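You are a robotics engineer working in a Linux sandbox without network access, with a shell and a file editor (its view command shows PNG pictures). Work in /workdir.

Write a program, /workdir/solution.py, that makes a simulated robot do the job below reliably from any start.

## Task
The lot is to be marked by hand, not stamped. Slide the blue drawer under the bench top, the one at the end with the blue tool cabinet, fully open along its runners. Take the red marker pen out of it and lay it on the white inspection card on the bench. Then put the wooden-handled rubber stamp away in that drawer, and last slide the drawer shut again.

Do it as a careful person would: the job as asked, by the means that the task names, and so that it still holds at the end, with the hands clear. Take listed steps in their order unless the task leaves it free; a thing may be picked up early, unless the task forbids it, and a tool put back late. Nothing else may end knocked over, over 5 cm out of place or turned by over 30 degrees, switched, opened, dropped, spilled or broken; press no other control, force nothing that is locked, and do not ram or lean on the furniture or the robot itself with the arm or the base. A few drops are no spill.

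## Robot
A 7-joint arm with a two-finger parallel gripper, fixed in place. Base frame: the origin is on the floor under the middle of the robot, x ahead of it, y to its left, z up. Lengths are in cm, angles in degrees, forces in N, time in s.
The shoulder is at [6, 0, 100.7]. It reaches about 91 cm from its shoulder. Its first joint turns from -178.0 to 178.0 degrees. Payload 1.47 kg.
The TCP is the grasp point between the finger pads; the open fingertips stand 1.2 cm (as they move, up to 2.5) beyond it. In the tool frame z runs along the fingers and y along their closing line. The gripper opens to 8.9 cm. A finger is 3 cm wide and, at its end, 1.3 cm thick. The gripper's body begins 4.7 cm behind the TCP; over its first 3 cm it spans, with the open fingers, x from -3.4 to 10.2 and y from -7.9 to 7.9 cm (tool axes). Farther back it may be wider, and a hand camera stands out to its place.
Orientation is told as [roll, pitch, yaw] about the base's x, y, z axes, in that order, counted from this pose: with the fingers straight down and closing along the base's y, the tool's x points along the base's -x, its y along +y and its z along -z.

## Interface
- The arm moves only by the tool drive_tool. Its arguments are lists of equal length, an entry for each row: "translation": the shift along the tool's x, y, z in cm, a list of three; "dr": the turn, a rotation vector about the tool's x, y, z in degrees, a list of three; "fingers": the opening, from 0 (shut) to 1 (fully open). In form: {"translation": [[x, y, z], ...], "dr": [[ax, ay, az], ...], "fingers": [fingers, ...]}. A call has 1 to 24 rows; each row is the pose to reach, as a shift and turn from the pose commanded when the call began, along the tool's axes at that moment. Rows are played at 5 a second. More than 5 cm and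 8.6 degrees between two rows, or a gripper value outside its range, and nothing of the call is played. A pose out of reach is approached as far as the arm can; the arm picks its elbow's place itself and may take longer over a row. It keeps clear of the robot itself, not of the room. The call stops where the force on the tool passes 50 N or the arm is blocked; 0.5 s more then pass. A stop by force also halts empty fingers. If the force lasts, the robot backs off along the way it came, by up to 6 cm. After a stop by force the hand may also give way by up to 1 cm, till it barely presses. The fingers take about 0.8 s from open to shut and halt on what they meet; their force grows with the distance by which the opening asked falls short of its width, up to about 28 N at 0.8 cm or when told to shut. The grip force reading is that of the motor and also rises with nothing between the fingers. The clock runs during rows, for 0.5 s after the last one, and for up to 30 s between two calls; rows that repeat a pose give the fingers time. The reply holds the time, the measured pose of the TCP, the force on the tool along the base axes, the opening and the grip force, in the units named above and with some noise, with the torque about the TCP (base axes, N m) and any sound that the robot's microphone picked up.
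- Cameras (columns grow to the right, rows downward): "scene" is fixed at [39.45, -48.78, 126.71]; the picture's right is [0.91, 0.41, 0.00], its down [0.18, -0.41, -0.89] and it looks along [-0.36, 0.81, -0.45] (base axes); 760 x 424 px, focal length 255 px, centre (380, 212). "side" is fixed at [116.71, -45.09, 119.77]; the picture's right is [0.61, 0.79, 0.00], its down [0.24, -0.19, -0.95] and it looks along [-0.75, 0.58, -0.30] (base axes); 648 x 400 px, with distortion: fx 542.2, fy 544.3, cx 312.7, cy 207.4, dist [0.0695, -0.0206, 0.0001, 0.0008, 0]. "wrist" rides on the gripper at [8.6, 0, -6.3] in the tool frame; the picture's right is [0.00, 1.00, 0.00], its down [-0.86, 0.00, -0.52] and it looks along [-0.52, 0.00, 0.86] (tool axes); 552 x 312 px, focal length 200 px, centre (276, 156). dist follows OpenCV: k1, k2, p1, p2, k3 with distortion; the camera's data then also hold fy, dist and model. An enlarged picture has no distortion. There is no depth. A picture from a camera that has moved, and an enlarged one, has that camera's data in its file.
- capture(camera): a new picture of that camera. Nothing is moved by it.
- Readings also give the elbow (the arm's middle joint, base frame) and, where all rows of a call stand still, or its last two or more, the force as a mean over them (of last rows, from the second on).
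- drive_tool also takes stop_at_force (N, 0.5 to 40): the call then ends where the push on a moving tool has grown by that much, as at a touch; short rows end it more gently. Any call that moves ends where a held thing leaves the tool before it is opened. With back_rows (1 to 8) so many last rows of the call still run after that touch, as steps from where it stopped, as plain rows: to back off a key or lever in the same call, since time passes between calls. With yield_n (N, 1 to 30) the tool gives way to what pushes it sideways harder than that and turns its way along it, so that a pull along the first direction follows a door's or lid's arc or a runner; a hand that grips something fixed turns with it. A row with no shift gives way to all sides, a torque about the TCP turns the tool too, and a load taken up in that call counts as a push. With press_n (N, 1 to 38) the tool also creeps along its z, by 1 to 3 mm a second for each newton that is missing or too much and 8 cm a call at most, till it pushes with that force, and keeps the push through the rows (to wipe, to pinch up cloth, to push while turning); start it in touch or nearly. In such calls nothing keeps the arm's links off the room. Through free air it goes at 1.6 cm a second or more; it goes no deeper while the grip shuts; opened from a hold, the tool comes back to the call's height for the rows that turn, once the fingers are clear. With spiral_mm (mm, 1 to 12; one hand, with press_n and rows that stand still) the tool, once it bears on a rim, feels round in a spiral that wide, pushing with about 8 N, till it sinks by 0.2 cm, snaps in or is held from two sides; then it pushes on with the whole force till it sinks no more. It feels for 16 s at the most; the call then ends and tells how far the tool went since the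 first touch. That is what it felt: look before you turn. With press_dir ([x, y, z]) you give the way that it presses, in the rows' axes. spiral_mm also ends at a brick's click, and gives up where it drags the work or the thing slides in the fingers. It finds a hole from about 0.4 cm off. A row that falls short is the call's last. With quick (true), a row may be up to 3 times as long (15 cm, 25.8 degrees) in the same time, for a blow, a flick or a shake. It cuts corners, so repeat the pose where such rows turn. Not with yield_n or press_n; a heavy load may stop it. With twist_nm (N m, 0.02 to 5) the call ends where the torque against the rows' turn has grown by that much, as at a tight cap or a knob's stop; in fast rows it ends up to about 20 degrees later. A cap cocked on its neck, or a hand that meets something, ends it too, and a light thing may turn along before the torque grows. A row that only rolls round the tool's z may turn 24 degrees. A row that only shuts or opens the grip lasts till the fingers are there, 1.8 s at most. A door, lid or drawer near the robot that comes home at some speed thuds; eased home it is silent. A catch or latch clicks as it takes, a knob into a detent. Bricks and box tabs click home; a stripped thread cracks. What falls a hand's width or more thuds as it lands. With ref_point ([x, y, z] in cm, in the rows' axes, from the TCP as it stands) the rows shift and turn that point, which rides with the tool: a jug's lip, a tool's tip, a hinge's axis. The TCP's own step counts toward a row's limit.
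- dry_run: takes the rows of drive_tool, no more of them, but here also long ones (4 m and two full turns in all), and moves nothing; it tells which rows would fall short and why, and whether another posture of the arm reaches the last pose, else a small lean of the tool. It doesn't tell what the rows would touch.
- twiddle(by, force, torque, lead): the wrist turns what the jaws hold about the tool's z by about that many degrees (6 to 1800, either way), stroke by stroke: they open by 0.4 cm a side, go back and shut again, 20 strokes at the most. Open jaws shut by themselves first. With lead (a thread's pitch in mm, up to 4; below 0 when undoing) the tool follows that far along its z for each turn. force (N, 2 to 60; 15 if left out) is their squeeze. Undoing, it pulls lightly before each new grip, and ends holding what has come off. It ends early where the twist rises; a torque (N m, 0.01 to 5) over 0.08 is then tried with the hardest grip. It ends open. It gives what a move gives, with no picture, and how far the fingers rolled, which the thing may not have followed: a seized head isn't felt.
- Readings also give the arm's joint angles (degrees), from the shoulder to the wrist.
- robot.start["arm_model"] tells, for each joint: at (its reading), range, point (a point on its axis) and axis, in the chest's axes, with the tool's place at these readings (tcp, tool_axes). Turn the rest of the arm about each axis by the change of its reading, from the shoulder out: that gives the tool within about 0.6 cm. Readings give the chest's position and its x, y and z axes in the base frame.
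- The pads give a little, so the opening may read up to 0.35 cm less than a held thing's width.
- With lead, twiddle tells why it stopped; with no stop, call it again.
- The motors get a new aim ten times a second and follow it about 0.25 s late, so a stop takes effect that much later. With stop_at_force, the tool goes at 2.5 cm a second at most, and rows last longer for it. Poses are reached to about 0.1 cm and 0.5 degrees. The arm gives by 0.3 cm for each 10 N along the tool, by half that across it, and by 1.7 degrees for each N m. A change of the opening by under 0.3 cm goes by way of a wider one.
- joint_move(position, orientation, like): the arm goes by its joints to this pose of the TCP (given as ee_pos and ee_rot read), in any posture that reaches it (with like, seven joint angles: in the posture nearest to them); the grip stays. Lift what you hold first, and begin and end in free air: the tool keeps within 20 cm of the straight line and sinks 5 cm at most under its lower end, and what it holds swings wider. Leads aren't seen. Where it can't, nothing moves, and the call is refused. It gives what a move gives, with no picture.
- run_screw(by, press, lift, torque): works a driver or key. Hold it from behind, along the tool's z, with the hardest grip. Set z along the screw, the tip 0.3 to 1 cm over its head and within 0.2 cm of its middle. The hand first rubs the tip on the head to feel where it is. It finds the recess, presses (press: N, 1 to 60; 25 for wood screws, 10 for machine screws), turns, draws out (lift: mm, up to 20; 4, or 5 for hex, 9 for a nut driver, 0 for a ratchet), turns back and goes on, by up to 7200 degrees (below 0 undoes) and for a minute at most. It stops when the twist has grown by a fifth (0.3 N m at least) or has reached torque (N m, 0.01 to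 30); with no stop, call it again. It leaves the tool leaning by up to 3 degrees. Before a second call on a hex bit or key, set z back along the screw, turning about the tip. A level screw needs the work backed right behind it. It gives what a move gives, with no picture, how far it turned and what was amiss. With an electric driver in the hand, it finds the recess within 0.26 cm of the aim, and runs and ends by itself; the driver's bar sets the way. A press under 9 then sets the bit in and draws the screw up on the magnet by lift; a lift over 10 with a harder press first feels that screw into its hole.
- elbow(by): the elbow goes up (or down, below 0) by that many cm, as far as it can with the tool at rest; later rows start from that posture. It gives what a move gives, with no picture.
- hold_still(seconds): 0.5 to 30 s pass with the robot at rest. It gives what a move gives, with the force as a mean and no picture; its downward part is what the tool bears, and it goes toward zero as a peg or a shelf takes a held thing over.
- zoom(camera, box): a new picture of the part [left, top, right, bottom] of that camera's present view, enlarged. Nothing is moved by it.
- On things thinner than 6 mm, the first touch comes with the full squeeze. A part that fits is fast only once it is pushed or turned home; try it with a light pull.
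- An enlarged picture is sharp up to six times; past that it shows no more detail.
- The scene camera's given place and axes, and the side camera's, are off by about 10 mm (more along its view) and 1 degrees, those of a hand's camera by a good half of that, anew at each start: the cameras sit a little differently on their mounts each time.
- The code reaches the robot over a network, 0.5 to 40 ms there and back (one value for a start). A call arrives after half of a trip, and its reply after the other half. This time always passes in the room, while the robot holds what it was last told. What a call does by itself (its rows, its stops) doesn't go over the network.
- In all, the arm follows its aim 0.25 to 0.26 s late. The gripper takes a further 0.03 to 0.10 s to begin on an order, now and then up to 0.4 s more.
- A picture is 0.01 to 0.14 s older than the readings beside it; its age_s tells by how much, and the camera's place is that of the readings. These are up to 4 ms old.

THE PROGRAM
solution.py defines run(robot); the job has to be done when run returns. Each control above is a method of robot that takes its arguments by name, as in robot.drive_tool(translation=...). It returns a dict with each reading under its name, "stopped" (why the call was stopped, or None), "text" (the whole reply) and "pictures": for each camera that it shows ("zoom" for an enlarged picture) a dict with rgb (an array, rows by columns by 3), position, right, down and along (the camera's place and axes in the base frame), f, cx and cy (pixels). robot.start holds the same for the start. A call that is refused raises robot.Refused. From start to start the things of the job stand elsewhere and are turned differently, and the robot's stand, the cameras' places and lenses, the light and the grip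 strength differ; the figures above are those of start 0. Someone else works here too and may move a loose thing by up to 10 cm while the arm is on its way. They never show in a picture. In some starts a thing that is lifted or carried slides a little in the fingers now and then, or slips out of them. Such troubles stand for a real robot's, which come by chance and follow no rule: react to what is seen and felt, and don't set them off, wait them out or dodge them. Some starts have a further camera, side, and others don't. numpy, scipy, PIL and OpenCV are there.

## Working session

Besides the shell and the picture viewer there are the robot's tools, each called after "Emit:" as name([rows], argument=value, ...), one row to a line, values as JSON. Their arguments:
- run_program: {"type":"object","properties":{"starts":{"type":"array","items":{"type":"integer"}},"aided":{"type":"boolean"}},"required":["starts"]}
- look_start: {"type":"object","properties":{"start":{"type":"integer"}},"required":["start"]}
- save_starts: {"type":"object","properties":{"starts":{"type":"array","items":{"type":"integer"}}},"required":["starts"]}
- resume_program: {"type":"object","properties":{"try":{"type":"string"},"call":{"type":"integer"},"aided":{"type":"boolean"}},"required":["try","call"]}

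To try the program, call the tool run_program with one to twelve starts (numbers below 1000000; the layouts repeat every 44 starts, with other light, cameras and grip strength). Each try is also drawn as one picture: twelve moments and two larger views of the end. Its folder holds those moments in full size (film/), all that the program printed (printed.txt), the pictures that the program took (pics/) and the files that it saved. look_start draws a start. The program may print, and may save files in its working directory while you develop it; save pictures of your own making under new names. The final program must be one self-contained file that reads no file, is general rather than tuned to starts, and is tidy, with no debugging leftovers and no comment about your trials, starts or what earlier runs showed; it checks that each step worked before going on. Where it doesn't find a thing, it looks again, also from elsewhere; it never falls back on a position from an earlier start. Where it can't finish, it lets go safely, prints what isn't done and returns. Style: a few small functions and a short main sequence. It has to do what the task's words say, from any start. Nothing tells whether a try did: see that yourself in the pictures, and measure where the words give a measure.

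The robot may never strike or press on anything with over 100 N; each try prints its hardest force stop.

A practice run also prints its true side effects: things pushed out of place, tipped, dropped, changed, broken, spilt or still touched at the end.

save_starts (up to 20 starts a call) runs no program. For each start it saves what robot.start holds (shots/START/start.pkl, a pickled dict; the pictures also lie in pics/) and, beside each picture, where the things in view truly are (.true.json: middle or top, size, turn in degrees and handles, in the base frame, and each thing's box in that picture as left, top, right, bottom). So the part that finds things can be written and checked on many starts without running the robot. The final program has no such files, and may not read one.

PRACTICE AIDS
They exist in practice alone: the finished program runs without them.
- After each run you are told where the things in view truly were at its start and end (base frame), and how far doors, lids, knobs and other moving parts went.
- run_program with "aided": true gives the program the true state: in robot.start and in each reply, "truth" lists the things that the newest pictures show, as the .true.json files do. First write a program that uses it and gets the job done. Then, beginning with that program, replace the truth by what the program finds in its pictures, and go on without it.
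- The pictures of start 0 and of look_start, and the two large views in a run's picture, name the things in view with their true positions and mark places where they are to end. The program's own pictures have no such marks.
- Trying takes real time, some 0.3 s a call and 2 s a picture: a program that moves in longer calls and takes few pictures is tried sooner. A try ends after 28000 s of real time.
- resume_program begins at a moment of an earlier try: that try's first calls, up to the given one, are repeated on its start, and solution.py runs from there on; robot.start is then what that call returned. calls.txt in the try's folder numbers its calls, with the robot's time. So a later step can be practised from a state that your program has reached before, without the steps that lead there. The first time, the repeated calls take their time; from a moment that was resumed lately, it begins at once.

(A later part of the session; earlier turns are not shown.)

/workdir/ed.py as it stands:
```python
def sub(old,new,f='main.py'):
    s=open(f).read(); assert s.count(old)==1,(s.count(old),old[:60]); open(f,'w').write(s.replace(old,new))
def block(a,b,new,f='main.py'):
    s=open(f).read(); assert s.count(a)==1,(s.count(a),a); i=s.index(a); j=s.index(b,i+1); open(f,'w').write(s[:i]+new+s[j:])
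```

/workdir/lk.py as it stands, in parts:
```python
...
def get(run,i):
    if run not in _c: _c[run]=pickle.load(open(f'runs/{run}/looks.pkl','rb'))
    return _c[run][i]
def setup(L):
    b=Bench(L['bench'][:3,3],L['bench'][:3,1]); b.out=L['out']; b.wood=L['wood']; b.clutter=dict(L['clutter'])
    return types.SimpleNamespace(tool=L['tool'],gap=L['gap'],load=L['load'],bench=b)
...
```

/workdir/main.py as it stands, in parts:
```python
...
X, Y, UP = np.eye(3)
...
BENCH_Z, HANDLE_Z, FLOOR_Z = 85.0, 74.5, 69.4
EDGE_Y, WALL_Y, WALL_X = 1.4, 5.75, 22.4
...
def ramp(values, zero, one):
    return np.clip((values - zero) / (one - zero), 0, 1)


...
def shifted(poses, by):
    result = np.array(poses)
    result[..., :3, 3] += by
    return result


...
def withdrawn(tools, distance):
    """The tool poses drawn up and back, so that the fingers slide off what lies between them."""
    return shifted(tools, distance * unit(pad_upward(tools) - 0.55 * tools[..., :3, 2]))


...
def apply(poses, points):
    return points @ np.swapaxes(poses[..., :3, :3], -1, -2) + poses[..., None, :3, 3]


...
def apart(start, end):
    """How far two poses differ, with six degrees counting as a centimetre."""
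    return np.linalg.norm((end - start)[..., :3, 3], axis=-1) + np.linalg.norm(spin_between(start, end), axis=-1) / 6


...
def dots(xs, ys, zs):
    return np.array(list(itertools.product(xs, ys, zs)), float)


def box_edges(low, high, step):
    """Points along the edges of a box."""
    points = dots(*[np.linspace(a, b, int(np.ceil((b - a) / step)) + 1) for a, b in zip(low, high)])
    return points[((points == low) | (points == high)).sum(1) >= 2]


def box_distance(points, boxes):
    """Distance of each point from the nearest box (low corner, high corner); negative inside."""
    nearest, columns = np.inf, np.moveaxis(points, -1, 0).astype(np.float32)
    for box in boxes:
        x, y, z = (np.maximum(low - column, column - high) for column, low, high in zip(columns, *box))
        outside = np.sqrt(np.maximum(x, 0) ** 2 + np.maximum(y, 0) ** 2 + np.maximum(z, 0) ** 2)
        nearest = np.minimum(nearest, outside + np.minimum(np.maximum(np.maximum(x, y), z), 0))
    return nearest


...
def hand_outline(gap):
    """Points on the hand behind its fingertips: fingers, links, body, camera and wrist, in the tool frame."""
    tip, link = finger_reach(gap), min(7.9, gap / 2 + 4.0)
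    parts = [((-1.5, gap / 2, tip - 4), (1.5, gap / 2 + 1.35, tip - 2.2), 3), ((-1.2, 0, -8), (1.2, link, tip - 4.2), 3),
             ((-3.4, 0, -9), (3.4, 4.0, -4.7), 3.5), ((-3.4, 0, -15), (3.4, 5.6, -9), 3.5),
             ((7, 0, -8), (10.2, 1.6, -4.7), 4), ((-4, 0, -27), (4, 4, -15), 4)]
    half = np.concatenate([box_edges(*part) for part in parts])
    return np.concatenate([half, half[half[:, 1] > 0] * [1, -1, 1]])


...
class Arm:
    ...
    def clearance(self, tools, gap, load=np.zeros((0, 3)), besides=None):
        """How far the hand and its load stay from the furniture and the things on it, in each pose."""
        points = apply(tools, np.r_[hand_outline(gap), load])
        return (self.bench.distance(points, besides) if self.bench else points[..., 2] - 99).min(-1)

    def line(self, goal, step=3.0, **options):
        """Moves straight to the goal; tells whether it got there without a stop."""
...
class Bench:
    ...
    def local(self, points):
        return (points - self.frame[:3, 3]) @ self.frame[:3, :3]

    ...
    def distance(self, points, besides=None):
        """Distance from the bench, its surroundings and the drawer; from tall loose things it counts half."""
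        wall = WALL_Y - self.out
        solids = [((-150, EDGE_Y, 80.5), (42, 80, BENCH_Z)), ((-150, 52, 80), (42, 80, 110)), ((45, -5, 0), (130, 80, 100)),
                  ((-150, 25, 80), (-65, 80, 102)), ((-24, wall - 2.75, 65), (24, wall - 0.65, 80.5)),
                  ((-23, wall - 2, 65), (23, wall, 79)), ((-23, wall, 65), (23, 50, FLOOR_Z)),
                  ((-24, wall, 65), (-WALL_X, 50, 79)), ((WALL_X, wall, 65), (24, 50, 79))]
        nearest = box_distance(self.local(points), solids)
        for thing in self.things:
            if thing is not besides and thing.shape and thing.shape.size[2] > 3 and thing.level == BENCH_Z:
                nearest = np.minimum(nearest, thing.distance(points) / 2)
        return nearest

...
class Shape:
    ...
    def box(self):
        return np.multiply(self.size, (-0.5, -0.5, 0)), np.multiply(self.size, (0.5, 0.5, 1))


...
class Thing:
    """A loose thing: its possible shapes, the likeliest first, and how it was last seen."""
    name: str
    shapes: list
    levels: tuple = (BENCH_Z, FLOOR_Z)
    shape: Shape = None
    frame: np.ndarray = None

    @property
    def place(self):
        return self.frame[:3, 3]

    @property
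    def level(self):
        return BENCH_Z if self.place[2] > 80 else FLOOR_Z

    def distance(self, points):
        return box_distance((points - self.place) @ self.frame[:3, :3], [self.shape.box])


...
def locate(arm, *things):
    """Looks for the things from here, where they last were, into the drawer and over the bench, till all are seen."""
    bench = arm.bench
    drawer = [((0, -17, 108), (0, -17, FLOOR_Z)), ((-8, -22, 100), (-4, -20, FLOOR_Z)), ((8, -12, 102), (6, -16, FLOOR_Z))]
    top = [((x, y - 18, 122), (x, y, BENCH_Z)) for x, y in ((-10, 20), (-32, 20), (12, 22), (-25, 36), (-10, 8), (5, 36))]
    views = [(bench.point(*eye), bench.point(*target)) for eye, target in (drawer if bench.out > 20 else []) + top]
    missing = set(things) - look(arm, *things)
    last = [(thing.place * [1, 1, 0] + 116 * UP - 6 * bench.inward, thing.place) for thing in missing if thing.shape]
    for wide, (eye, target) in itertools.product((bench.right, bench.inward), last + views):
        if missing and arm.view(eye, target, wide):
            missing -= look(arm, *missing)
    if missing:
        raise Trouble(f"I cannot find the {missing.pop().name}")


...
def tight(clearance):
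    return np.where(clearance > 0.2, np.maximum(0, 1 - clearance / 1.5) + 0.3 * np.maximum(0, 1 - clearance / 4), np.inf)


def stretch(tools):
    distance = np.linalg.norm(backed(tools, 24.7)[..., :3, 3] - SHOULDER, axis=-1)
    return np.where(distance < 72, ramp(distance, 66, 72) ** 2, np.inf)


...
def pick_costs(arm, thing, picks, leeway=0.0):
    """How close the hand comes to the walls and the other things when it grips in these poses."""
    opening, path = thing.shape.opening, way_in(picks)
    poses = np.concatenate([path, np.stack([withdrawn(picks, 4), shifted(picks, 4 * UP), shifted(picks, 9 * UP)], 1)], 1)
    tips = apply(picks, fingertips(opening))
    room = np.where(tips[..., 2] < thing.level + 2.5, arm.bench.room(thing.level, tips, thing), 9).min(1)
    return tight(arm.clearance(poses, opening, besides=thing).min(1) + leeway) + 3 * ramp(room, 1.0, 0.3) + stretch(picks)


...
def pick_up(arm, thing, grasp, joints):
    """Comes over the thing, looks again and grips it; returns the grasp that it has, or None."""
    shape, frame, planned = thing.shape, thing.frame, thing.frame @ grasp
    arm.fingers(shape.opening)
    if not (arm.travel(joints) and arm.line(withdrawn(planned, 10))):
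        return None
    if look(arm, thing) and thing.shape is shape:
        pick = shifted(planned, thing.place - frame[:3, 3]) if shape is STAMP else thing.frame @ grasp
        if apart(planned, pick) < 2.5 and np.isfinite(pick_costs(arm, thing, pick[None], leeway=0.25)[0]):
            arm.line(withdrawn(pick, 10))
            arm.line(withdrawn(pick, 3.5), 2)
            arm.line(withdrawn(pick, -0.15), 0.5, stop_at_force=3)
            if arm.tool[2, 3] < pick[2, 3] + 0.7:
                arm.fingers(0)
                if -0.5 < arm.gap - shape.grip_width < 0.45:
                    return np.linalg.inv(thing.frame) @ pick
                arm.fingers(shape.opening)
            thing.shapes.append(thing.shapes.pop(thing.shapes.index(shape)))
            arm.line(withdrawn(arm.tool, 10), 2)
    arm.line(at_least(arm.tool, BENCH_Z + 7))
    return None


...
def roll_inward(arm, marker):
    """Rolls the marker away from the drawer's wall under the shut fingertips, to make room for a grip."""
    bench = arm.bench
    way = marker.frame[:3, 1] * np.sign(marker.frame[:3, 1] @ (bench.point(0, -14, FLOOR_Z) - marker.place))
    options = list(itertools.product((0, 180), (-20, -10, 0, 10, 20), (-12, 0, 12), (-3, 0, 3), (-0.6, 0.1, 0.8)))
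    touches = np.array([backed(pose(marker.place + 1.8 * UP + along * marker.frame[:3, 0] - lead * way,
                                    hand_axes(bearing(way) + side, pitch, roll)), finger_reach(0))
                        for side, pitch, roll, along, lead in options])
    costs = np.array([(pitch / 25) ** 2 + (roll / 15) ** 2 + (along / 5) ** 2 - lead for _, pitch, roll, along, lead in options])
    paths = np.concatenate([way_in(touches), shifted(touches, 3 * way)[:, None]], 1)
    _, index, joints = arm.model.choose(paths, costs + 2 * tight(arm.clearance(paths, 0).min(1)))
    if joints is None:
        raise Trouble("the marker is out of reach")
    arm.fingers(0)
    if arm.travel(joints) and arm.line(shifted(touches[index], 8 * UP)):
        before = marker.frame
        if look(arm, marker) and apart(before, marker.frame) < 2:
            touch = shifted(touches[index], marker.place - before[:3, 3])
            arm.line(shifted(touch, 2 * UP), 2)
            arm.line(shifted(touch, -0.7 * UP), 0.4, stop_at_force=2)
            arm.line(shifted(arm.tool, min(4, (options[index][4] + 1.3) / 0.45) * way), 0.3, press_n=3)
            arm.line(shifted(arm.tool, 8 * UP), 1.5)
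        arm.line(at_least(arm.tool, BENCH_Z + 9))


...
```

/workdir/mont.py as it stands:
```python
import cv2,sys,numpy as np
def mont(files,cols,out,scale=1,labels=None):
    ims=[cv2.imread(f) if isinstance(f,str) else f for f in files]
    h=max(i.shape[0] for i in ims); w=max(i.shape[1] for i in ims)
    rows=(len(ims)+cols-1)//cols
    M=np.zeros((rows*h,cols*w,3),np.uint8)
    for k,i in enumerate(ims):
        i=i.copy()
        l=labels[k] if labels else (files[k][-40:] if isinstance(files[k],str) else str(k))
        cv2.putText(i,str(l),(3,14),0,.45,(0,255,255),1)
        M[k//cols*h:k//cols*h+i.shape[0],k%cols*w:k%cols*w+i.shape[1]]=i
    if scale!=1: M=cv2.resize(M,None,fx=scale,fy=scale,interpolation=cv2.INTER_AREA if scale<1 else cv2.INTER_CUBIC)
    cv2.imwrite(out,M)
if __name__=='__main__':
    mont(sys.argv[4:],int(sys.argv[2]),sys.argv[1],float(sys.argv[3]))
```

Emit:
run_program(starts=[4,7,9,10,12,16,17,20,24,27,29,33], aided=true)

```text
start 4: the program ran to its end; ended at 207 s after 150 calls; force stops 2, the hardest at 50 N; side effects: none; picture: runs/012_start4/film.png
truly, at the start (base frame, cm): right bench drawer middle [61.5, -52.0, 72.6], slid to 0.0 (shut 0.0, open 38.0); inspection card middle [56.6, -65.9, 85.1], turned 126.0 degrees; rubber stamp middle [74.0, -16.6, 88.9], turned 16.0 degrees
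truly, at the end (base frame, cm): right bench drawer middle [23.6, -52.0, 72.6], slid to 37.92 (shut 0.0, open 38.0); marker pen middle [14.8, -39.9, 70.3], turned -100.0 degrees; inspection card middle [56.6, -65.9, 85.1], turned 126.0 degrees; rubber stamp middle [74.0, -16.6, 88.9], turned 16.0 degrees; bench drawer right top [30.1, -52.0, 69.4], turned -90.0 degrees; pen middle [21.1, -44.7, 69.9], turned -98.0 degrees; ruler middle [33.1, -52.0, 69.5], turned -88.0 degrees; insulating tape middle [42.1, -39.0, 70.3], turned -90.0 degrees; masking tape middle [19.1, -64.0, 70.6], turned -90.0 degrees
truly, parts that move: right bench drawer slides from 0 (shut) to 380 (open) mm: 0 at the start, 0 to 380 on the way, 379.2 at the end; parts scale tare button slides from 0 (shut) to 2 (open) mm: -0 at the start, -0 to -0 on the way, -0 at the end
Stopped because the marker does not stay in its place. Not done: lay the marker on the card, put the stamp in the drawer, shut the drawer.

start 7: the program ran to its end; ended at 203 s after 154 calls; force stops 1, the hardest at 50 N; side effects: none; picture: runs/012_start7/film.png
truly, at the start (base frame, cm): right bench drawer middle [57.0, 66.5, 72.6], slid to 0.0 (shut 0.0, open 38.0); inspection card middle [66.1, 60.0, 85.1], turned 105.0 degrees; rubber stamp middle [33.3, 57.3, 88.9], turned -23.0 degrees
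truly, at the end (base frame, cm): right bench drawer middle [57.0, 28.6, 72.6], slid to 37.9 (shut 0.0, open 38.0); marker pen middle [48.8, 18.3, 70.3], turned 162.0 degrees; inspection card middle [66.1, 60.0, 85.1], turned 105.0 degrees; rubber stamp middle [33.3, 57.3, 88.9], turned -23.0 degrees; bench drawer right top [57.0, 35.1, 69.4], turned 0.0 degrees; pen middle [45.0, 31.4, 69.9], turned -8.0 degrees; ruler middle [57.0, 38.1, 69.5], turned 2.0 degrees; insulating tape middle [44.0, 47.1, 70.3], turned 0.0 degrees; masking tape middle [69.0, 24.1, 70.6], turned 0.0 degrees
truly, parts that move: right bench drawer slides from 0 (shut) to 380 (open) mm: 0 at the start, 0 to 380 on the way, 379 at the end
Stopped because the marker does not stay in its place. Not done: lay the marker on the card, put the stamp in the drawer, shut the drawer.

start 9: the program ran to its end; ended at 179 s after 111 calls; force stops 0; side effects: none; picture: runs/012_start9/film.png
truly, at the start (base frame, cm): right bench drawer middle [86.5, 23.0, 72.6], slid to 0.0 (shut 0.0, open 38.0); inspection card middle [80.1, 0.7, 85.1], turned -82.0 degrees; rubber stamp middle [76.0, 46.3, 88.9], turned -139.0 degrees
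truly, at the end (base frame, cm): right bench drawer middle [86.5, 23.0, 72.6], slid to 0.0 (shut 0.0, open 38.0); marker pen middle [80.5, 0.8, 86.1], turned 130.0 degrees; inspection card middle [80.1, 0.7, 85.1], turned -82.0 degrees; rubber stamp middle [88.5, 24.6, 73.3], turned -115.0 degrees
truly, parts that move: right bench drawer slides from 0 (shut) to 380 (open) mm: 0 at the start, 0 to 380 on the way, 0 at the end
The job is done.

start 10: the program ran to its end; ended at 231 s after 153 calls; force stops 0; side effects: none; picture: runs/012_start10/film.png
truly, at the start (base frame, cm): right bench drawer middle [56.5, -67.0, 72.6], slid to 0.0 (shut 0.0, open 38.0); inspection card middle [65.3, -53.3, 85.1], turned -167.0 degrees; rubber stamp middle [62.6, -65.4, 88.9], turned -105.0 degrees
truly, at the end (base frame, cm): right bench drawer middle [18.5, -67.0, 72.6], slid to 38.0 (shut 0.0, open 38.0); marker pen middle [7.5, -60.3, 70.2], turned 84.0 degrees; inspection card middle [65.3, -53.3, 85.1], turned -167.0 degrees; rubber stamp middle [62.6, -65.4, 88.9], turned -105.0 degrees; bench drawer right top [25.0, -67.0, 69.4], turned -90.0 degrees; pen middle [12.4, -55.0, 69.9], turned -89.0 degrees; masking tape middle [14.0, -79.0, 70.6], turned -90.0 degrees; ruler middle [28.0, -67.0, 69.5], turned -88.0 degrees
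truly, parts that move: right bench drawer slides from 0 (shut) to 380 (open) mm: 0 at the start, 0 to 380 on the way, 380 at the end; parts scale tare button slides from 0 (shut) to 2 (open) mm: -0 at the start, -0 to -0 on the way, -0 at the end
Stopped because the marker does not stay in its place. Not done: lay the marker on the card, put the stamp in the drawer, shut the drawer.

start 12: the program ran to its end; ended at 145 s after 91 calls; force stops 0; side effects: none; picture: runs/012_start12/film.png
truly, at the start (base frame, cm): right bench drawer middle [0.4, 80.3, 72.6], slid to 0.0 (shut 0.0, open 38.0); inspection card middle [-2.2, 69.5, 85.1], turned 120.0 degrees; rubber stamp middle [13.0, 75.4, 88.9], turned -55.0 degrees
truly, at the end (base frame, cm): right bench drawer middle [0.4, 80.3, 72.6], slid to 0.0 (shut 0.0, open 38.0); marker pen middle [-2.1, 69.8, 86.1], turned 118.0 degrees; inspection card middle [-2.2, 69.5, 85.1], turned 120.0 degrees; rubber stamp middle [-10.2, 71.9, 73.3], turned -57.0 degrees; pen middle [0.7, 77.0, 69.9], turned 37.0 degrees
truly, parts that move: right bench drawer slides from 0 (shut) to 380 (open) mm: 0 at the start, 0 to 380 on the way, 0 at the end
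The job is done.

start 16: the program ran to its end; ended at 154 s after 90 calls; force stops 0; side effects: none; picture: runs/012_start16/film.png
truly, at the start (base frame, cm): right bench drawer middle [80.3, 6.7, 72.6], slid to 0.0 (shut 0.0, open 38.0); inspection card middle [90.7, -16.4, 85.1], turned 75.0 degrees; rubber stamp middle [46.8, 26.5, 88.9], turned 174.0 degrees
truly, at the end (base frame, cm): right bench drawer middle [80.3, 6.7, 72.6], slid to 0.0 (shut 0.0, open 38.0); marker pen middle [90.9, -16.6, 86.1], turned -29.0 degrees; inspection card middle [90.7, -16.5, 85.1], turned 75.0 degrees; rubber stamp middle [82.2, 7.2, 73.3], turned -176.0 degrees; masking tape middle [85.6, -4.9, 70.6], turned -45.0 degrees; pen middle [71.9, 11.6, 69.9], turned -53.0 degrees
truly, parts that move: right bench drawer slides from 0 (shut) to 380 (open) mm: 0 at the start, 0 to 380 on the way, 0 at the end; parts scale tare button slides from 0 (shut) to 2 (open) mm: -0 at the start, -0 to -0 on the way, -0 at the end
The job is done.

start 17: the program ran to its end; ended at 162 s after 99 calls; force stops 0; side effects: none; picture: runs/012_start17/film.png
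truly, at the start (base frame, cm): right bench drawer middle [91.6, -23.7, 72.6], slid to 0.0 (shut 0.0, open 38.0); inspection card middle [74.5, -32.6, 85.1], turned 44.0 degrees; rubber stamp middle [90.9, -4.6, 88.9], turned 145.0 degrees
truly, at the end (base frame, cm): right bench drawer middle [91.6, -23.7, 72.6], slid to 0.0 (shut 0.0, open 38.0); marker pen middle [74.1, -32.5, 86.1], turned -47.0 degrees; inspection card middle [74.5, -32.6, 85.1], turned 44.0 degrees; rubber stamp middle [93.9, -23.8, 73.3], turned 158.0 degrees
truly, parts that move: right bench drawer slides from 0 (shut) to 380 (open) mm: 0 at the start, 0 to 380 on the way, 0 at the end
The job is done.

start 20: the program ran to its end; ended at 158 s after 88 calls; force stops 0; side effects: none; picture: runs/012_start20/film.png
truly, at the start (base frame, cm): right bench drawer middle [87.3, -0.3, 72.6], slid to 0.0 (shut 0.0, open 38.0); inspection card middle [84.6, -14.0, 85.1], turned 82.0 degrees; rubber stamp middle [95.0, 0.1, 88.9], turned -31.0 degrees
truly, at the end (base frame, cm): right bench drawer middle [87.3, -0.3, 72.6], slid to 0.0 (shut 0.0, open 38.0); marker pen middle [84.6, -14.1, 86.1], turned 7.0 degrees; inspection card middle [84.6, -14.0, 85.1], turned 82.0 degrees; rubber stamp middle [83.8, 5.1, 73.3], turned -42.0 degrees; masking tape middle [92.6, -12.0, 70.6], turned -45.0 degrees; pen middle [74.8, 8.7, 69.9], turned -53.0 degrees
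truly, parts that move: right bench drawer slides from 0 (shut) to 380 (open) mm: 0 at the start, 0 to 380 on the way, 0 at the end
The job is done.

start 24: the program ran to its end; ended at 155 s after 92 calls; force stops 0; side effects: none; picture: runs/012_start24/film.png
truly, at the start (base frame, cm): right bench drawer middle [87.3, 13.8, 72.6], slid to 0.0 (shut 0.0, open 38.0); inspection card middle [92.4, -8.9, 85.1], turned -153.0 degrees; rubber stamp middle [76.0, 28.5, 88.9], turned -29.0 degrees
truly, at the end (base frame, cm): right bench drawer middle [87.3, 13.8, 72.6], slid to 0.0 (shut 0.0, open 38.0); marker pen middle [92.7, -8.8, 86.1], turned 179.0 degrees; inspection card middle [92.4, -9.0, 85.1], turned -153.0 degrees; rubber stamp middle [87.4, 16.0, 73.3], turned -30.0 degrees; masking tape middle [92.6, 2.2, 70.6], turned -45.0 degrees; pen middle [79.0, 22.4, 69.9], turned -53.0 degrees
truly, parts that move: right bench drawer slides from 0 (shut) to 380 (open) mm: 0 at the start, 0 to 380 on the way, 0 at the end
The job is done.

start 27: the program ran to its end; ended at 262 s after 174 calls; force stops 0; side effects: none; picture: runs/012_start27/film.png
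truly, at the start (base frame, cm): right bench drawer middle [87.3, -0.3, 72.6], slid to 0.0 (shut 0.0, open 38.0); inspection card middle [84.5, 0.4, 85.1], turned -162.0 degrees; rubber stamp middle [90.2, 26.3, 88.9], turned -75.0 degrees
truly, at the end (base frame, cm): right bench drawer middle [60.5, -27.2, 72.6], slid to 38.0 (shut 0.0, open 38.0); marker pen middle [49.5, -32.0, 70.2], turned 134.0 degrees; inspection card middle [84.5, 0.4, 85.1], turned -162.0 degrees; rubber stamp middle [90.2, 26.3, 88.9], turned -75.0 degrees; bench drawer right top [65.1, -22.6, 69.4], turned -45.0 degrees; pen middle [52.2, -22.5, 69.9], turned -53.0 degrees; masking tape middle [65.8, -38.9, 70.6], turned -45.0 degrees; ruler middle [67.2, -20.5, 69.5], turned -43.0 degrees; insulating tape middle [64.3, -4.9, 70.3], turned -45.0 degrees
truly, parts that move: right bench drawer slides from 0 (shut) to 380 (open) mm: 0 at the start, 0 to 380 on the way, 380 at the end
Stopped because the marker does not stay in its place. Not done: lay the marker on the card, put the stamp in the drawer, shut the drawer.

start 29: the program ran to its end; ended at 165 s after 106 calls; force stops 0; side effects: none; picture: runs/012_start29/film.png
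truly, at the start (base frame, cm): right bench drawer middle [91.5, 8.0, 72.6], slid to 0.0 (shut 0.0, open 38.0); inspection card middle [78.6, -10.5, 85.1], turned 11.0 degrees; rubber stamp middle [90.4, 18.8, 88.9], turned -98.0 degrees
truly, at the end (base frame, cm): right bench drawer middle [91.5, 8.0, 72.6], slid to 0.0 (shut 0.0, open 38.0); marker pen middle [79.0, -10.5, 86.1], turned 177.0 degrees; inspection card middle [78.6, -10.4, 85.1], turned 11.0 degrees; rubber stamp middle [93.5, 9.2, 73.3], turned -61.0 degrees
truly, parts that move: right bench drawer slides from 0 (shut) to 380 (open) mm: 0 at the start, 0 to 380 on the way, 0 at the end
The job is done.

start 33: the program ran to its end; ended at 171 s after 109 calls; force stops 0; side effects: none; picture: runs/012_start33/film.png
truly, at the start (base frame, cm): right bench drawer middle [76.5, 43.0, 72.6], slid to 0.0 (shut 0.0, open 38.0); inspection card middle [66.4, 21.6, 85.1], turned -167.0 degrees; rubber stamp middle [68.2, 58.7, 88.9], turned 60.0 degrees
truly, at the end (base frame, cm): right bench drawer middle [76.5, 43.0, 72.6], slid to 0.0 (shut 0.0, open 38.0); marker pen middle [66.7, 21.7, 86.1], turned 27.0 degrees; inspection card middle [66.4, 21.6, 85.1], turned -167.0 degrees; rubber stamp middle [78.4, 41.7, 73.3], turned 95.0 degrees; masking tape middle [72.0, 31.0, 70.6], turned -90.0 degrees; pen middle [77.7, 55.0, 69.9], turned -98.0 degrees
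truly, parts that move: right bench drawer slides from 0 (shut) to 380 (open) mm: 0 at the start, 0 to 380 on the way, 0 at the end
The job is done.
```

```bash
cd /workdir && for s in 4 7 10 27; do echo == $s; sed -n '/slide_drawer done/,$p' runs/012_start$s/log.txt | sed 's/stopped in row/row/; s/: the force on the tool changed by as much as was asked; the commanded pose now lies on the ro*//' | cut -c1-170 | head -34; done
```

```text
== 4
   46 slide_drawer done (1s)
   46   see#4 marker f200 0.00   
   52   see#5 marker f200 0.00   
   54   see#6 marker f200 0.87  [-12.  -26.5  69.4] yaw -10 err [-0.03  0.12] -0 tilt 0
   54 plan_move marker  grasp [-0.6  0.2  3.1] tilt 38 -> [14.1 15.4 85.1] carry z 88 (3s)
   66   see#7 marker f200 1.02  [-12.1 -26.5  69.4] yaw -11 err [-0.05  0.12] -1 tilt 0
   68   stop drive_tool {'stop_at_force': 3} row 2 [-0.5, -0.2, 0.5] 3.02
   72 pick_up False gap 3.02 (1s)
   72   see#8 marker f200 0.97  [-12.1 -26.5  69.4] yaw -10 err [-0.05  0.11] -0 tilt 0
   72 plan_move marker  grasp [-0.6  0.2  3.1] tilt 38 -> [14.1 15.4 85.1] carry z 88 (3s)
   79   see#9 marker f200 1.02  [-12.1 -26.5  69.4] yaw -10 err [-0.12  0.09] -0 tilt 0
   81   stop drive_tool {'stop_at_force': 3} row 1 [0.2, -0.7, 0.3] 3.02
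   84 pick_up False gap 3.02 (1s)
   84   see#10 marker f200 0.99  [-12.1 -26.4  69.4] yaw -11 err [-0.08  0.16] -1 tilt 0
   84 plan_move marker  grasp [-0.6  0.2  3.1] tilt 38 -> [14.1 15.4 85.1] carry z 88 (2s)
   90   see#11 marker f200 1.01  [-12.1 -26.4  69.4] yaw -10 err [-0.08  0.16] -0 tilt 0
   93   stop drive_tool {'stop_at_force': 3} row 1 [-0.2, -0.5, -0.7] 3.02
   96 pick_up False gap 3.02 (0s)
   96   see#12 marker f200 0.99  [-12.1 -26.5  69.4] yaw -10 err [-0.05  0.11] -1 tilt 0
   96 plan_move marker  grasp [-0.6  0.2  3.1] tilt 38 -> [14.1 15.4 85.1] carry z 88 (2s)
  102   see#13 marker f200 1.01  [-12.1 -26.4  69.4] yaw -10 err [-0.09  0.16] -0 tilt 0
  104   stop drive_tool {'stop_at_force': 3} row 2 [0.5, -1.5, 1.9] 3.02
  108 pick_up False gap 3.02 (0s)
  108   see#14 marker f200 0.98  [-12.1 -26.5  69.4] yaw -11 err [-0.05  0.14] -1 tilt 0
  108 plan_move marker  grasp [-0.6  0.2  3.1] tilt 38 -> [14.1 15.4 85.1] carry z 88 (3s)
  115   see#15 marker f200 1.00  [-12.1 -26.4  69.4] yaw -10 err [-0.1   0.16] -0 tilt 0
  116   stop drive_tool {} row 4: the force on the tool passed its limit at 50 N (the readings are from after the stop); the c [-1.1, -0.8, 1.0] 3.02
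  118   stop drive_tool {'stop_at_force': 3} row 2 [0.4, 0.9, 2.2] 3.02
  121 pick_up False gap 3.02 (0s)
  121   see#16 marker f200 0.96  [-12.  -26.5  69.4] yaw -10 err [-0.03  0.14] -0 tilt 0
  121 plan_move marker  grasp [-0.6  0.2  3.1] tilt 38 -> [14.1 15.4 85.1] carry z 88 (2s)
  127   see#17 marker f200 1.01  [-12.1 -26.4  69.4] yaw -11 err [-0.07  0.15] -1 tilt 0
  129   stop drive_tool {'stop_at_force': 3} row 2 [-0.4, -0.2, 0.7] 3.02
  133 pick_up False gap 3.02 (1s)
== 7
   48 slide_drawer done (1s)
   48   see#4 marker f200 0.00   
   52   see#5 marker f200 0.00   
   54   see#6 marker f200 0.57  [ -8.2 -28.4  69.4] yaw 161 err [-0.01 -0.15] -0 tilt 0
   54 plan_move marker  grasp [ 4.6 -0.2  3.1] tilt 38 -> [ 9.2 13.4 85.1] carry z 88 (2s)
   66   see#7 marker f200 0.96  [ -8.3 -28.4  69.4] yaw 162 err [-0.01 -0.15] -0 tilt 0
   68   stop drive_tool {'stop_at_force': 3} row 2 [0.2, 0.2, 0.4] 3.07
   72 pick_up False gap 3.07 (1s)
   72   see#8 marker f200 0.95  [ -8.2 -28.3  69.4] yaw 162 err [ 0.02 -0.13] -0 tilt 0
   72   see#9 marker f299 1.00  [ -8.3 -28.3  69.4] yaw 162 err [-0.02 -0.13] -0 tilt 0
   72 plan_move marker  grasp [ 4.6 -0.2  3.1] tilt 38 -> [ 9.2 13.4 85.1] carry z 88 (2s)
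   78   see#10 marker f200 0.98  [ -8.3 -28.3  69.4] yaw 162 err [-0.02 -0.08] -0 tilt 0
   80   stop drive_tool {'stop_at_force': 3} row 2 [0.3, -0.4, 0.5] 3.07
   84 pick_up False gap 3.07 (1s)
   84   see#11 marker f200 0.96  [ -8.2 -28.3  69.4] yaw 161 err [-0.   -0.13] -1 tilt 0
   84 plan_move marker  grasp [ 4.6 -0.   2.9] tilt 38 -> [ 9.2 13.4 85.1] carry z 89 (2s)
   90   see#12 marker f200 0.98  [ -8.3 -28.3  69.4] yaw 162 err [-0.04 -0.13] -0 tilt 0
   92   stop drive_tool {'stop_at_force': 3} row 2 [0.2, -0.1, 0.7] 3.07
   96 pick_up False gap 3.07 (1s)
   96   see#13 marker f200 0.97  [ -8.2 -28.3  69.4] yaw 162 err [-0.01 -0.12] 0 tilt 0
   96   see#14 marker f299 0.99  [ -8.3 -28.4  69.4] yaw 162 err [-0.02 -0.17] -0 tilt 0
   96 plan_move marker  grasp [ 4.6 -0.2  3.1] tilt 38 -> [ 9.2 13.4 85.1] carry z 88 (2s)
  102   see#15 marker f200 0.97  [ -8.2 -28.3  69.4] yaw 162 err [ 0.04 -0.11] -0 tilt 0
  104   stop drive_tool {'stop_at_force': 3} row 2 [-0.6, 0.7, -0.1] 3.07
  108 pick_up False gap 3.07 (1s)
  108   see#16 marker f200 0.96  [ -8.3 -28.3  69.4] yaw 162 err [-0.01 -0.12] -0 tilt 0
  108   see#17 marker f300 0.97  [ -8.3 -28.4  69.4] yaw 162 err [-0.04 -0.15] 0 tilt 0
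  108 plan_move marker  grasp [ 4.6 -0.2  3.1] tilt 38 -> [ 9.2 13.4 85.1] carry z 88 (2s)
  114   see#18 marker f200 0.97  [ -8.3 -28.3  69.4] yaw 162 err [-0.04 -0.13] -0 tilt 0
  117   stop drive_tool {'stop_at_force': 3} row 2 [0.1, 0.3, 0.2] 3.07
  121 pick_up False gap 3.07 (0s)
  121   see#19 marker f200 0.95  [ -8.2 -28.3  69.4] yaw 161 err [ 0.02 -0.1 ] -0 tilt 0
  121 plan_move marker  grasp [ 4.6 -0.   2.9] tilt 38 -> [ 9.2 13.4 85.1] carry z 88 (2s)
  126   see#20 marker f200 0.96  [ -8.2 -28.3  69.4] yaw 162 err [-0.01 -0.09] -0 tilt 0
== 10
   44 slide_drawer done (1s)
   44   see#4 marker f200 0.00   
   49   see#5 marker f200 0.51  [ -7.2 -29.4  69.4] yaw 173 err [ 0.   -0.08] -1 tilt 0
   49   see#6 marker f375 0.64  [ -7.2 -29.4  69.4] yaw 174 err [ 0. -0.] -1 tilt 0
   49 plan_move None (0s)
   56   see#7 marker f200 0.99  [ -7.3 -29.5  69.4] yaw 175 err [-0.05 -0.11] 1 tilt 0
   57   stop drive_tool {'stop_at_force': 2} row 7 [0.9, -0.7, 0.1] 0.0
   65 roll_inward  (1s)
   65   see#8 marker f200 1.00  [ -7.  -28.6  69.4] yaw 174 err [-0.02  0.04] -0 tilt 54
   65 plan_move None (0s)
   70   see#9 marker f200 0.99  [ -7.  -28.8  69.4] yaw 175 err [-0.02 -0.1 ] 1 tilt 54
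   71   stop drive_tool {'stop_at_force': 2} row 7 [-0.2, 0.3, 1.2] 0.0
   80 roll_inward  (1s)
   80   see#10 marker f200 1.01  [ -7.  -28.6  69.4] yaw 174 err [0.02 0.04] -0 tilt 54
   80 plan_move None (0s)
   84   see#11 marker f200 1.00  [ -7.  -28.7  69.4] yaw 175 err [-0.   -0.05] 1 tilt 54
   86   stop drive_tool {'stop_at_force': 2} row 6 [-0.4, -0.7, 0.3] 0.0
   94 roll_inward  (1s)
   94   see#12 marker f200 1.01  [ -7.  -29.   69.4] yaw 174 err [ 0.   -0.04] 0 tilt 36
   94 plan_move None (0s)
  100   see#13 marker f200 1.02  [ -7.  -29.   69.4] yaw 175 err [-0.01 -0.08] 1 tilt 36
  102   stop drive_tool {'stop_at_force': 2} row 6 [-0.1, 0.6, 0.7] 0.0
  110 roll_inward  (1s)
  110   see#14 marker f200 1.03  [ -6.9 -28.7  69.4] yaw 174 err [0.   0.02] -0 tilt 54
  110 plan_move None (0s)
  114   see#15 marker f200 1.00  [ -6.9 -28.8  69.4] yaw 175 err [-0.03 -0.01] 1 tilt 54
  116   stop drive_tool {'stop_at_force': 2} row 7 [0.1, -0.4, 0.7] 0.0
  124 roll_inward  (1s)
  124   see#16 marker f200 1.00  [ -6.9 -28.7  69.4] yaw 174 err [0.01 0.01] -0 tilt 54
  124 plan_move None (0s)
  129   see#17 marker f200 0.98  [ -6.9 -28.8  69.4] yaw 175 err [-0.03 -0.04] 1 tilt 54
  131   stop drive_tool {'stop_at_force': 2} row 6 [-0.1, -0.2, 0.4] 0.0
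  139 roll_inward  (1s)
  139   see#18 marker f200 0.99  [ -6.8 -28.7  69.4] yaw 174 err [0.12 0.01] -0 tilt 54
== 27
   47 slide_drawer done (1s)
   47   see#4 marker f200 0.00   
   52   see#5 marker f200 0.00   
   55   see#6 marker f200 0.54  [ -4.8 -29.4  69.4] yaw 179 err [0.12 0.02] -0 tilt 0
   58   see#7 marker f200 0.00   
   61   see#8 marker f200 0.00   
   63   see#9 marker f200 0.00   
   68   see#10 marker f200 0.00   
   72   see#11 marker f200 0.00   
   76   see#12 marker f200 0.00   
   79   see#13 marker f200 0.00   
   83   see#14 marker f200 0.73  [ -4.8 -29.3  69.4] yaw 179 err [0.07 0.06] -0 tilt 0
   83   see#15 marker f360 0.78  [ -4.8 -29.3  69.4] yaw 179 err [0.12 0.1 ] 0 tilt 0
   83 plan_move None (0s)
   90   see#16 marker f200 1.01  [ -4.7 -29.5  69.4] yaw -180 err [ 0.23 -0.06] 1 tilt 0
   91   stop drive_tool {'stop_at_force': 2} row 7 [-0.1, -0.2, -0.1] 0.0
  100 roll_inward  (1s)
  100   see#17 marker f200 1.04  [ -4.5 -28.7  69.4] yaw 179 err [ 0.34 -0.04] -1 tilt 54
  100 plan_move None (0s)
  104   see#18 marker f200 1.02  [ -4.6 -28.7  69.4] yaw 180 err [ 0.26 -0.08] 1 tilt 54
  106   stop drive_tool {'stop_at_force': 2} row 7 [0.0, 0.9, 0.4] 0.0
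  114 roll_inward  (1s)
  114   see#19 marker f200 1.05  [ -4.7 -28.6  69.4] yaw 179 err [0.17 0.04] -0 tilt 54
  114 plan_move None (0s)
  118   see#20 marker f200 1.03  [ -4.6 -28.7  69.4] yaw 179 err [ 0.28 -0.02] -0 tilt 54
  120   stop drive_tool {'stop_at_force': 2} row 6 [0.2, -0.1, 0.4] 0.0
  128 roll_inward  (1s)
  128   see#21 marker f200 1.03  [ -4.7 -29.4  69.4] yaw 179 err [0.1  0.02] 0 tilt 0
  128 plan_move None (0s)
  132   see#22 marker f200 1.03  [ -4.6 -29.5  69.4] yaw 180 err [ 0.15 -0.08] 0 tilt 0
  134   stop drive_tool {'stop_at_force': 2} row 6 [-0.8, 0.3, -1.0] 0.0
  143 roll_inward  (1s)
  143   see#23 marker f200 1.06  [ -4.4 -28.7  69.4] yaw 179 err [0.21 0.03] -0 tilt 54
  143 plan_move None (0s)
```

View /workdir/runs/012_start4/film.png

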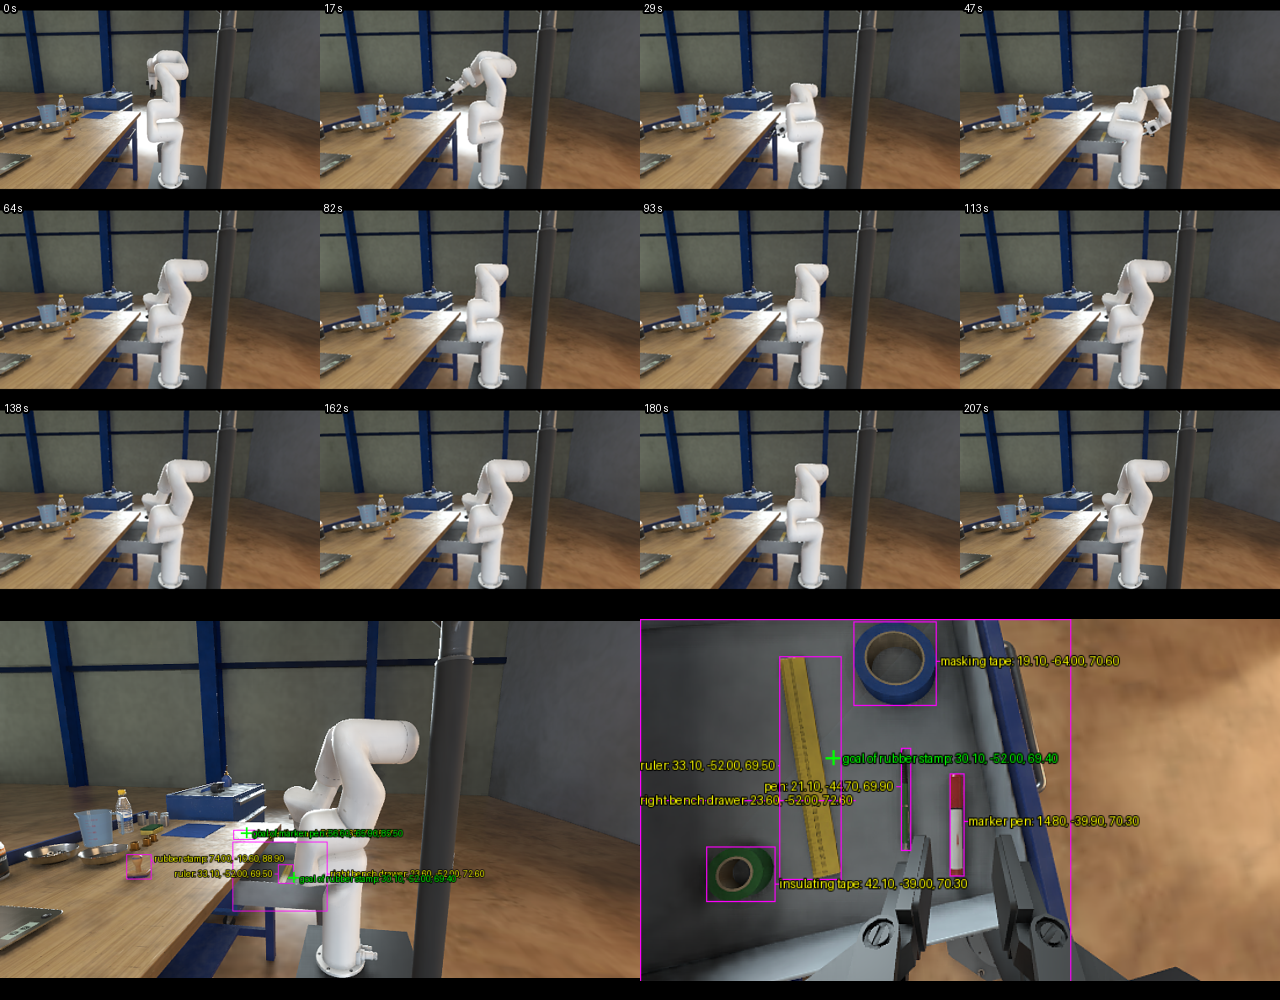

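```bash
cd /workdir && python3 lk.py 012_start27:5,6,7,14 012_start4:5 012_start7:5,6 012_start10:11; grep -n "drive_tool\|joint_move\|capture" runs/012_start10/calls.txt | sed -n 28,48p | cut -c1-140
```

```text
31:31 52.0 s drive_tool
32:32 53.3 s joint_move
33:33 54.5 s joint_move
34:34 55.8 s drive_tool
35:35 55.8 s capture
36:36 57.4 s drive_tool
37:37 59.3 s drive_tool
38:38 62.0 s drive_tool
39:39 63.7 s drive_tool
40:40 65.3 s drive_tool
41:41 65.3 s capture
42:42 67.1 s drive_tool
43:43 68.2 s joint_move
44:44 69.5 s drive_tool
45:45 69.6 s capture
46:46 71.2 s drive_tool
47:47 73.1 s drive_tool
48:48 76.4 s drive_tool
49:49 78.1 s drive_tool
50:50 79.8 s drive_tool
51:51 79.8 s capture
```

View /workdir/v/a.png

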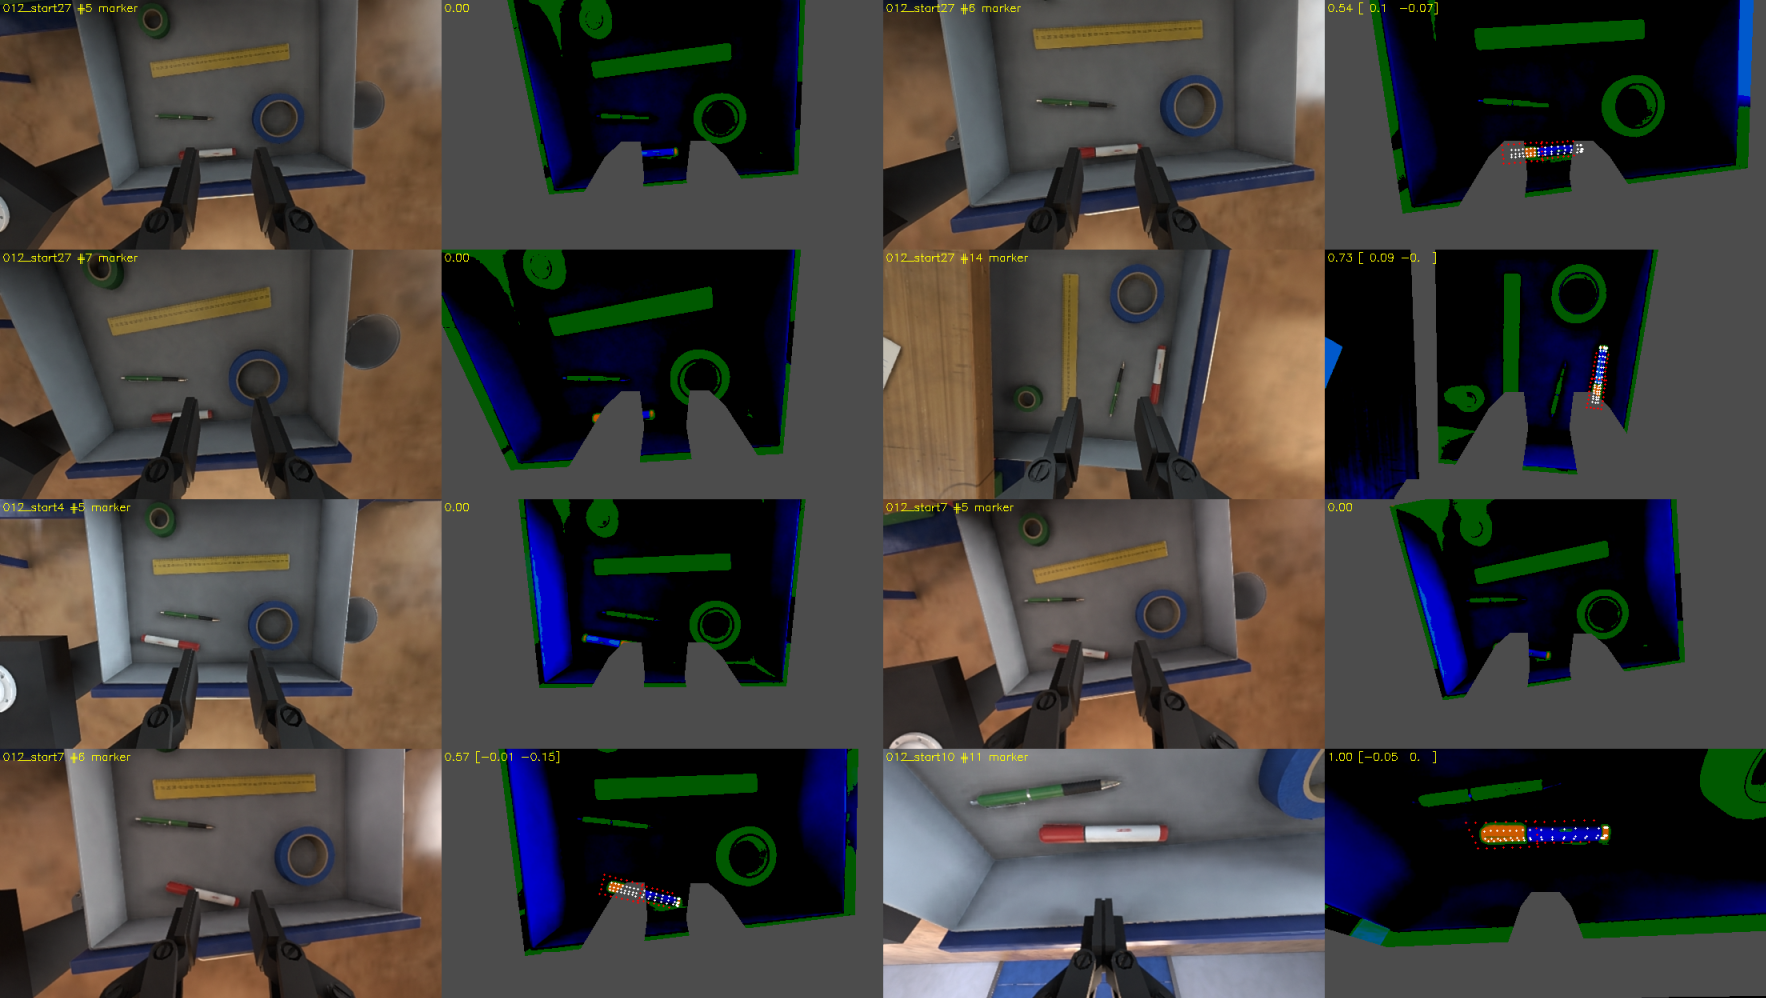

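```bash
cd /workdir && python3 - <<'E'
from ed import *
sub('drawer = [((0, -17, 108), (0, -17, FLOOR_Z)), ((-8, -22, 100), (-4, -20, FLOOR_Z)), ((8, -12, 102), (6, -16, FLOOR_Z))]',
    'drawer = [((0, -21, 108), (0, -25, FLOOR_Z)), ((-6, -14, 102), (-4, -12, FLOOR_Z)), ((8, -24, 102), (4, -29, FLOOR_Z))]')
block('def box_edges(','def box_distance(','''def box_edges(low, high, steps):
    """Points along the edges of a box."""
    counts = np.ceil(np.subtract(high, low) / steps).astype(int) + 1
    points = dots(*map(np.linspace, low, high, counts))
    return points[((points == low) | (points == high)).sum(1) >= 2]


''')
block('    parts = [((-1.5, gap / 2, tip - 4)','    return np.concatenate([half,','''    parts = [((-1.5, gap / 2, tip - 4), (1.5, gap / 2 + 1.35, tip - 2.2)), ((-1.2, 0, -8), (1.2, link, tip - 4.2)),
             ((-3.4, 0, -9), (3.4, 4.0, -4.7)), ((-3.4, 0, -15), (3.4, 5.6, -9)),
             ((7, 0, -8), (10.2, 1.6, -4.7)), ((-4, 0, -27), (4, 4, -15))]
    half = np.concatenate([box_edges(low, high, (2, 2, 1 if low[2] > -20 else 3)) for low, high in parts])
''')
sub('((-24, wall, 65), (-WALL_X, 50, 79)), ((WALL_X, wall, 65), (24, 50, 79))]','((-26, wall, 65), (-WALL_X, 50, 79)), ((WALL_X, wall, 65), (26, 50, 79))]')
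sub('''    shape: Shape = None
    frame: np.ndarray = None
''','''    shape: Shape = None
    frame: np.ndarray = None
    failed_grips: tuple = ()
''')
sub('''    return tight(arm.clearance(poses, opening, besides=thing).min(1) + leeway) + 3 * ramp(room, 1.0, 0.3) + stretch(picks)''',
'''    tried = sum(2 * ramp(apart(picks, failed), 5, 1) for failed in thing.failed_grips)
    return tight(arm.clearance(poses, opening, besides=thing).min(1) + leeway) + 3 * ramp(room, 1.0, 0.3) + stretch(picks) + tried''')
sub('''            arm.line(withdrawn(pick, 3.5), 2)
            arm.line(withdrawn(pick, -0.15), 0.5, stop_at_force=3)
''','''            arm.line(withdrawn(pick, -0.15), 0.5, stop_at_force=3)
''')
sub('''            thing.shapes.append(thing.shapes.pop(''','''            thing.failed_grips += (pick,)
            thing.shapes.append(thing.shapes.pop(''')
sub('(-12, 0, 12), (-3, 0, 3), (-0.6','(-12, 0, 12), (-5, -4, -2), (-0.6')
sub('(roll / 15) ** 2 + (along / 5) ** 2 - lead for','(roll / 15) ** 2 + along / 4 - lead for')
sub('''    """Rolls the marker away from the drawer's wall under the shut fingertips, to make room for a grip."""''',
'''    """Rolls the marker away from the drawer's wall, with the shut fingertips on its barrel, to make room for a grip."""''')
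sub('''            arm.line(shifted(touch, 2 * UP), 2)
            arm.line(shifted(touch, -0.7 * UP), 0.4, stop_at_force=2)
''','''            arm.line(shifted(touch, -0.7 * UP), 0.4, stop_at_force=2)
''')
E
cat main.py harness.py > solution.py; cat > t22.py <<'E'
exec(open('lk.py').read().split("if __name__")[0])
print(len(hand_outline(3)))
for run,i,g in (('012_start4',7,-0.6),('012_start7',7,4.6)):
    L=get(run,i); b=setup(L).bench; pick=withdrawn(L['tool'],-10)
    print(run,b.local(pick[:3,3]),(b.frame[:3,:3].T@pick[:3,:3]).T)
    for d in (10,6,4,3,2,1,0):
        P=apply(withdrawn(pick,d),hand_outline(3)); D=b.distance(P); k=D.argmin(); print(d,D[k].round(2),hand_outline(3)[k],b.local(P[k]))
E
python3 t22.py
```

```text
332
012_start4 [-12.49 -26.2   72.42] [[ 0.78 -0.08  0.62]
 [-0.17 -0.98  0.09]
 [ 0.6  -0.18 -0.78]]
10 4.02 [-1.2   5.5  -1.76] [-17.56 -29.95  83.23]
6 1.84 [-1.2   5.5  -1.76] [-16.71 -30.44  79.35]
4 1.36 [ 1.2   5.5  -1.76] [-14.4  -30.89  78.89]
3 1.23 [ 1.2   5.5  -1.76] [-14.19 -31.02  77.92]
2 0.92 [-3.4  5.6 -9. ] [-21.93 -29.59  79.79]
1 0.61 [ -3.4   5.6 -10. ] [-22.31 -29.53  79.6 ]
0 0.3 [ -3.4   5.6 -10. ] [-22.1  -29.66  78.63]
012_start7 [-12.41 -26.66  72.45] [[ 0.77 -0.2   0.61]
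 [-0.31 -0.95  0.09]
 [ 0.56 -0.26 -0.79]]
10 4.32 [-1.2   5.5  -1.76] [-17.92 -29.61  83.31]
6 2.06 [-1.2   5.5  -1.76] [-17.16 -30.23  79.43]
4 1.23 [ 1.2   5.5  -1.76] [-14.94 -31.02  78.95]
3 1.08 [ 1.2   5.5  -1.76] [-14.75 -31.17  77.98]
2 0.92 [ 1.2   5.5  -1.76] [-14.57 -31.33  77.01]
1 0.42 [-3.4  5.6 -9. ] [-21.98 -28.79  78.96]
0 0.05 [ -3.4   5.6 -10. ] [-22.35 -28.68  78.78]
```

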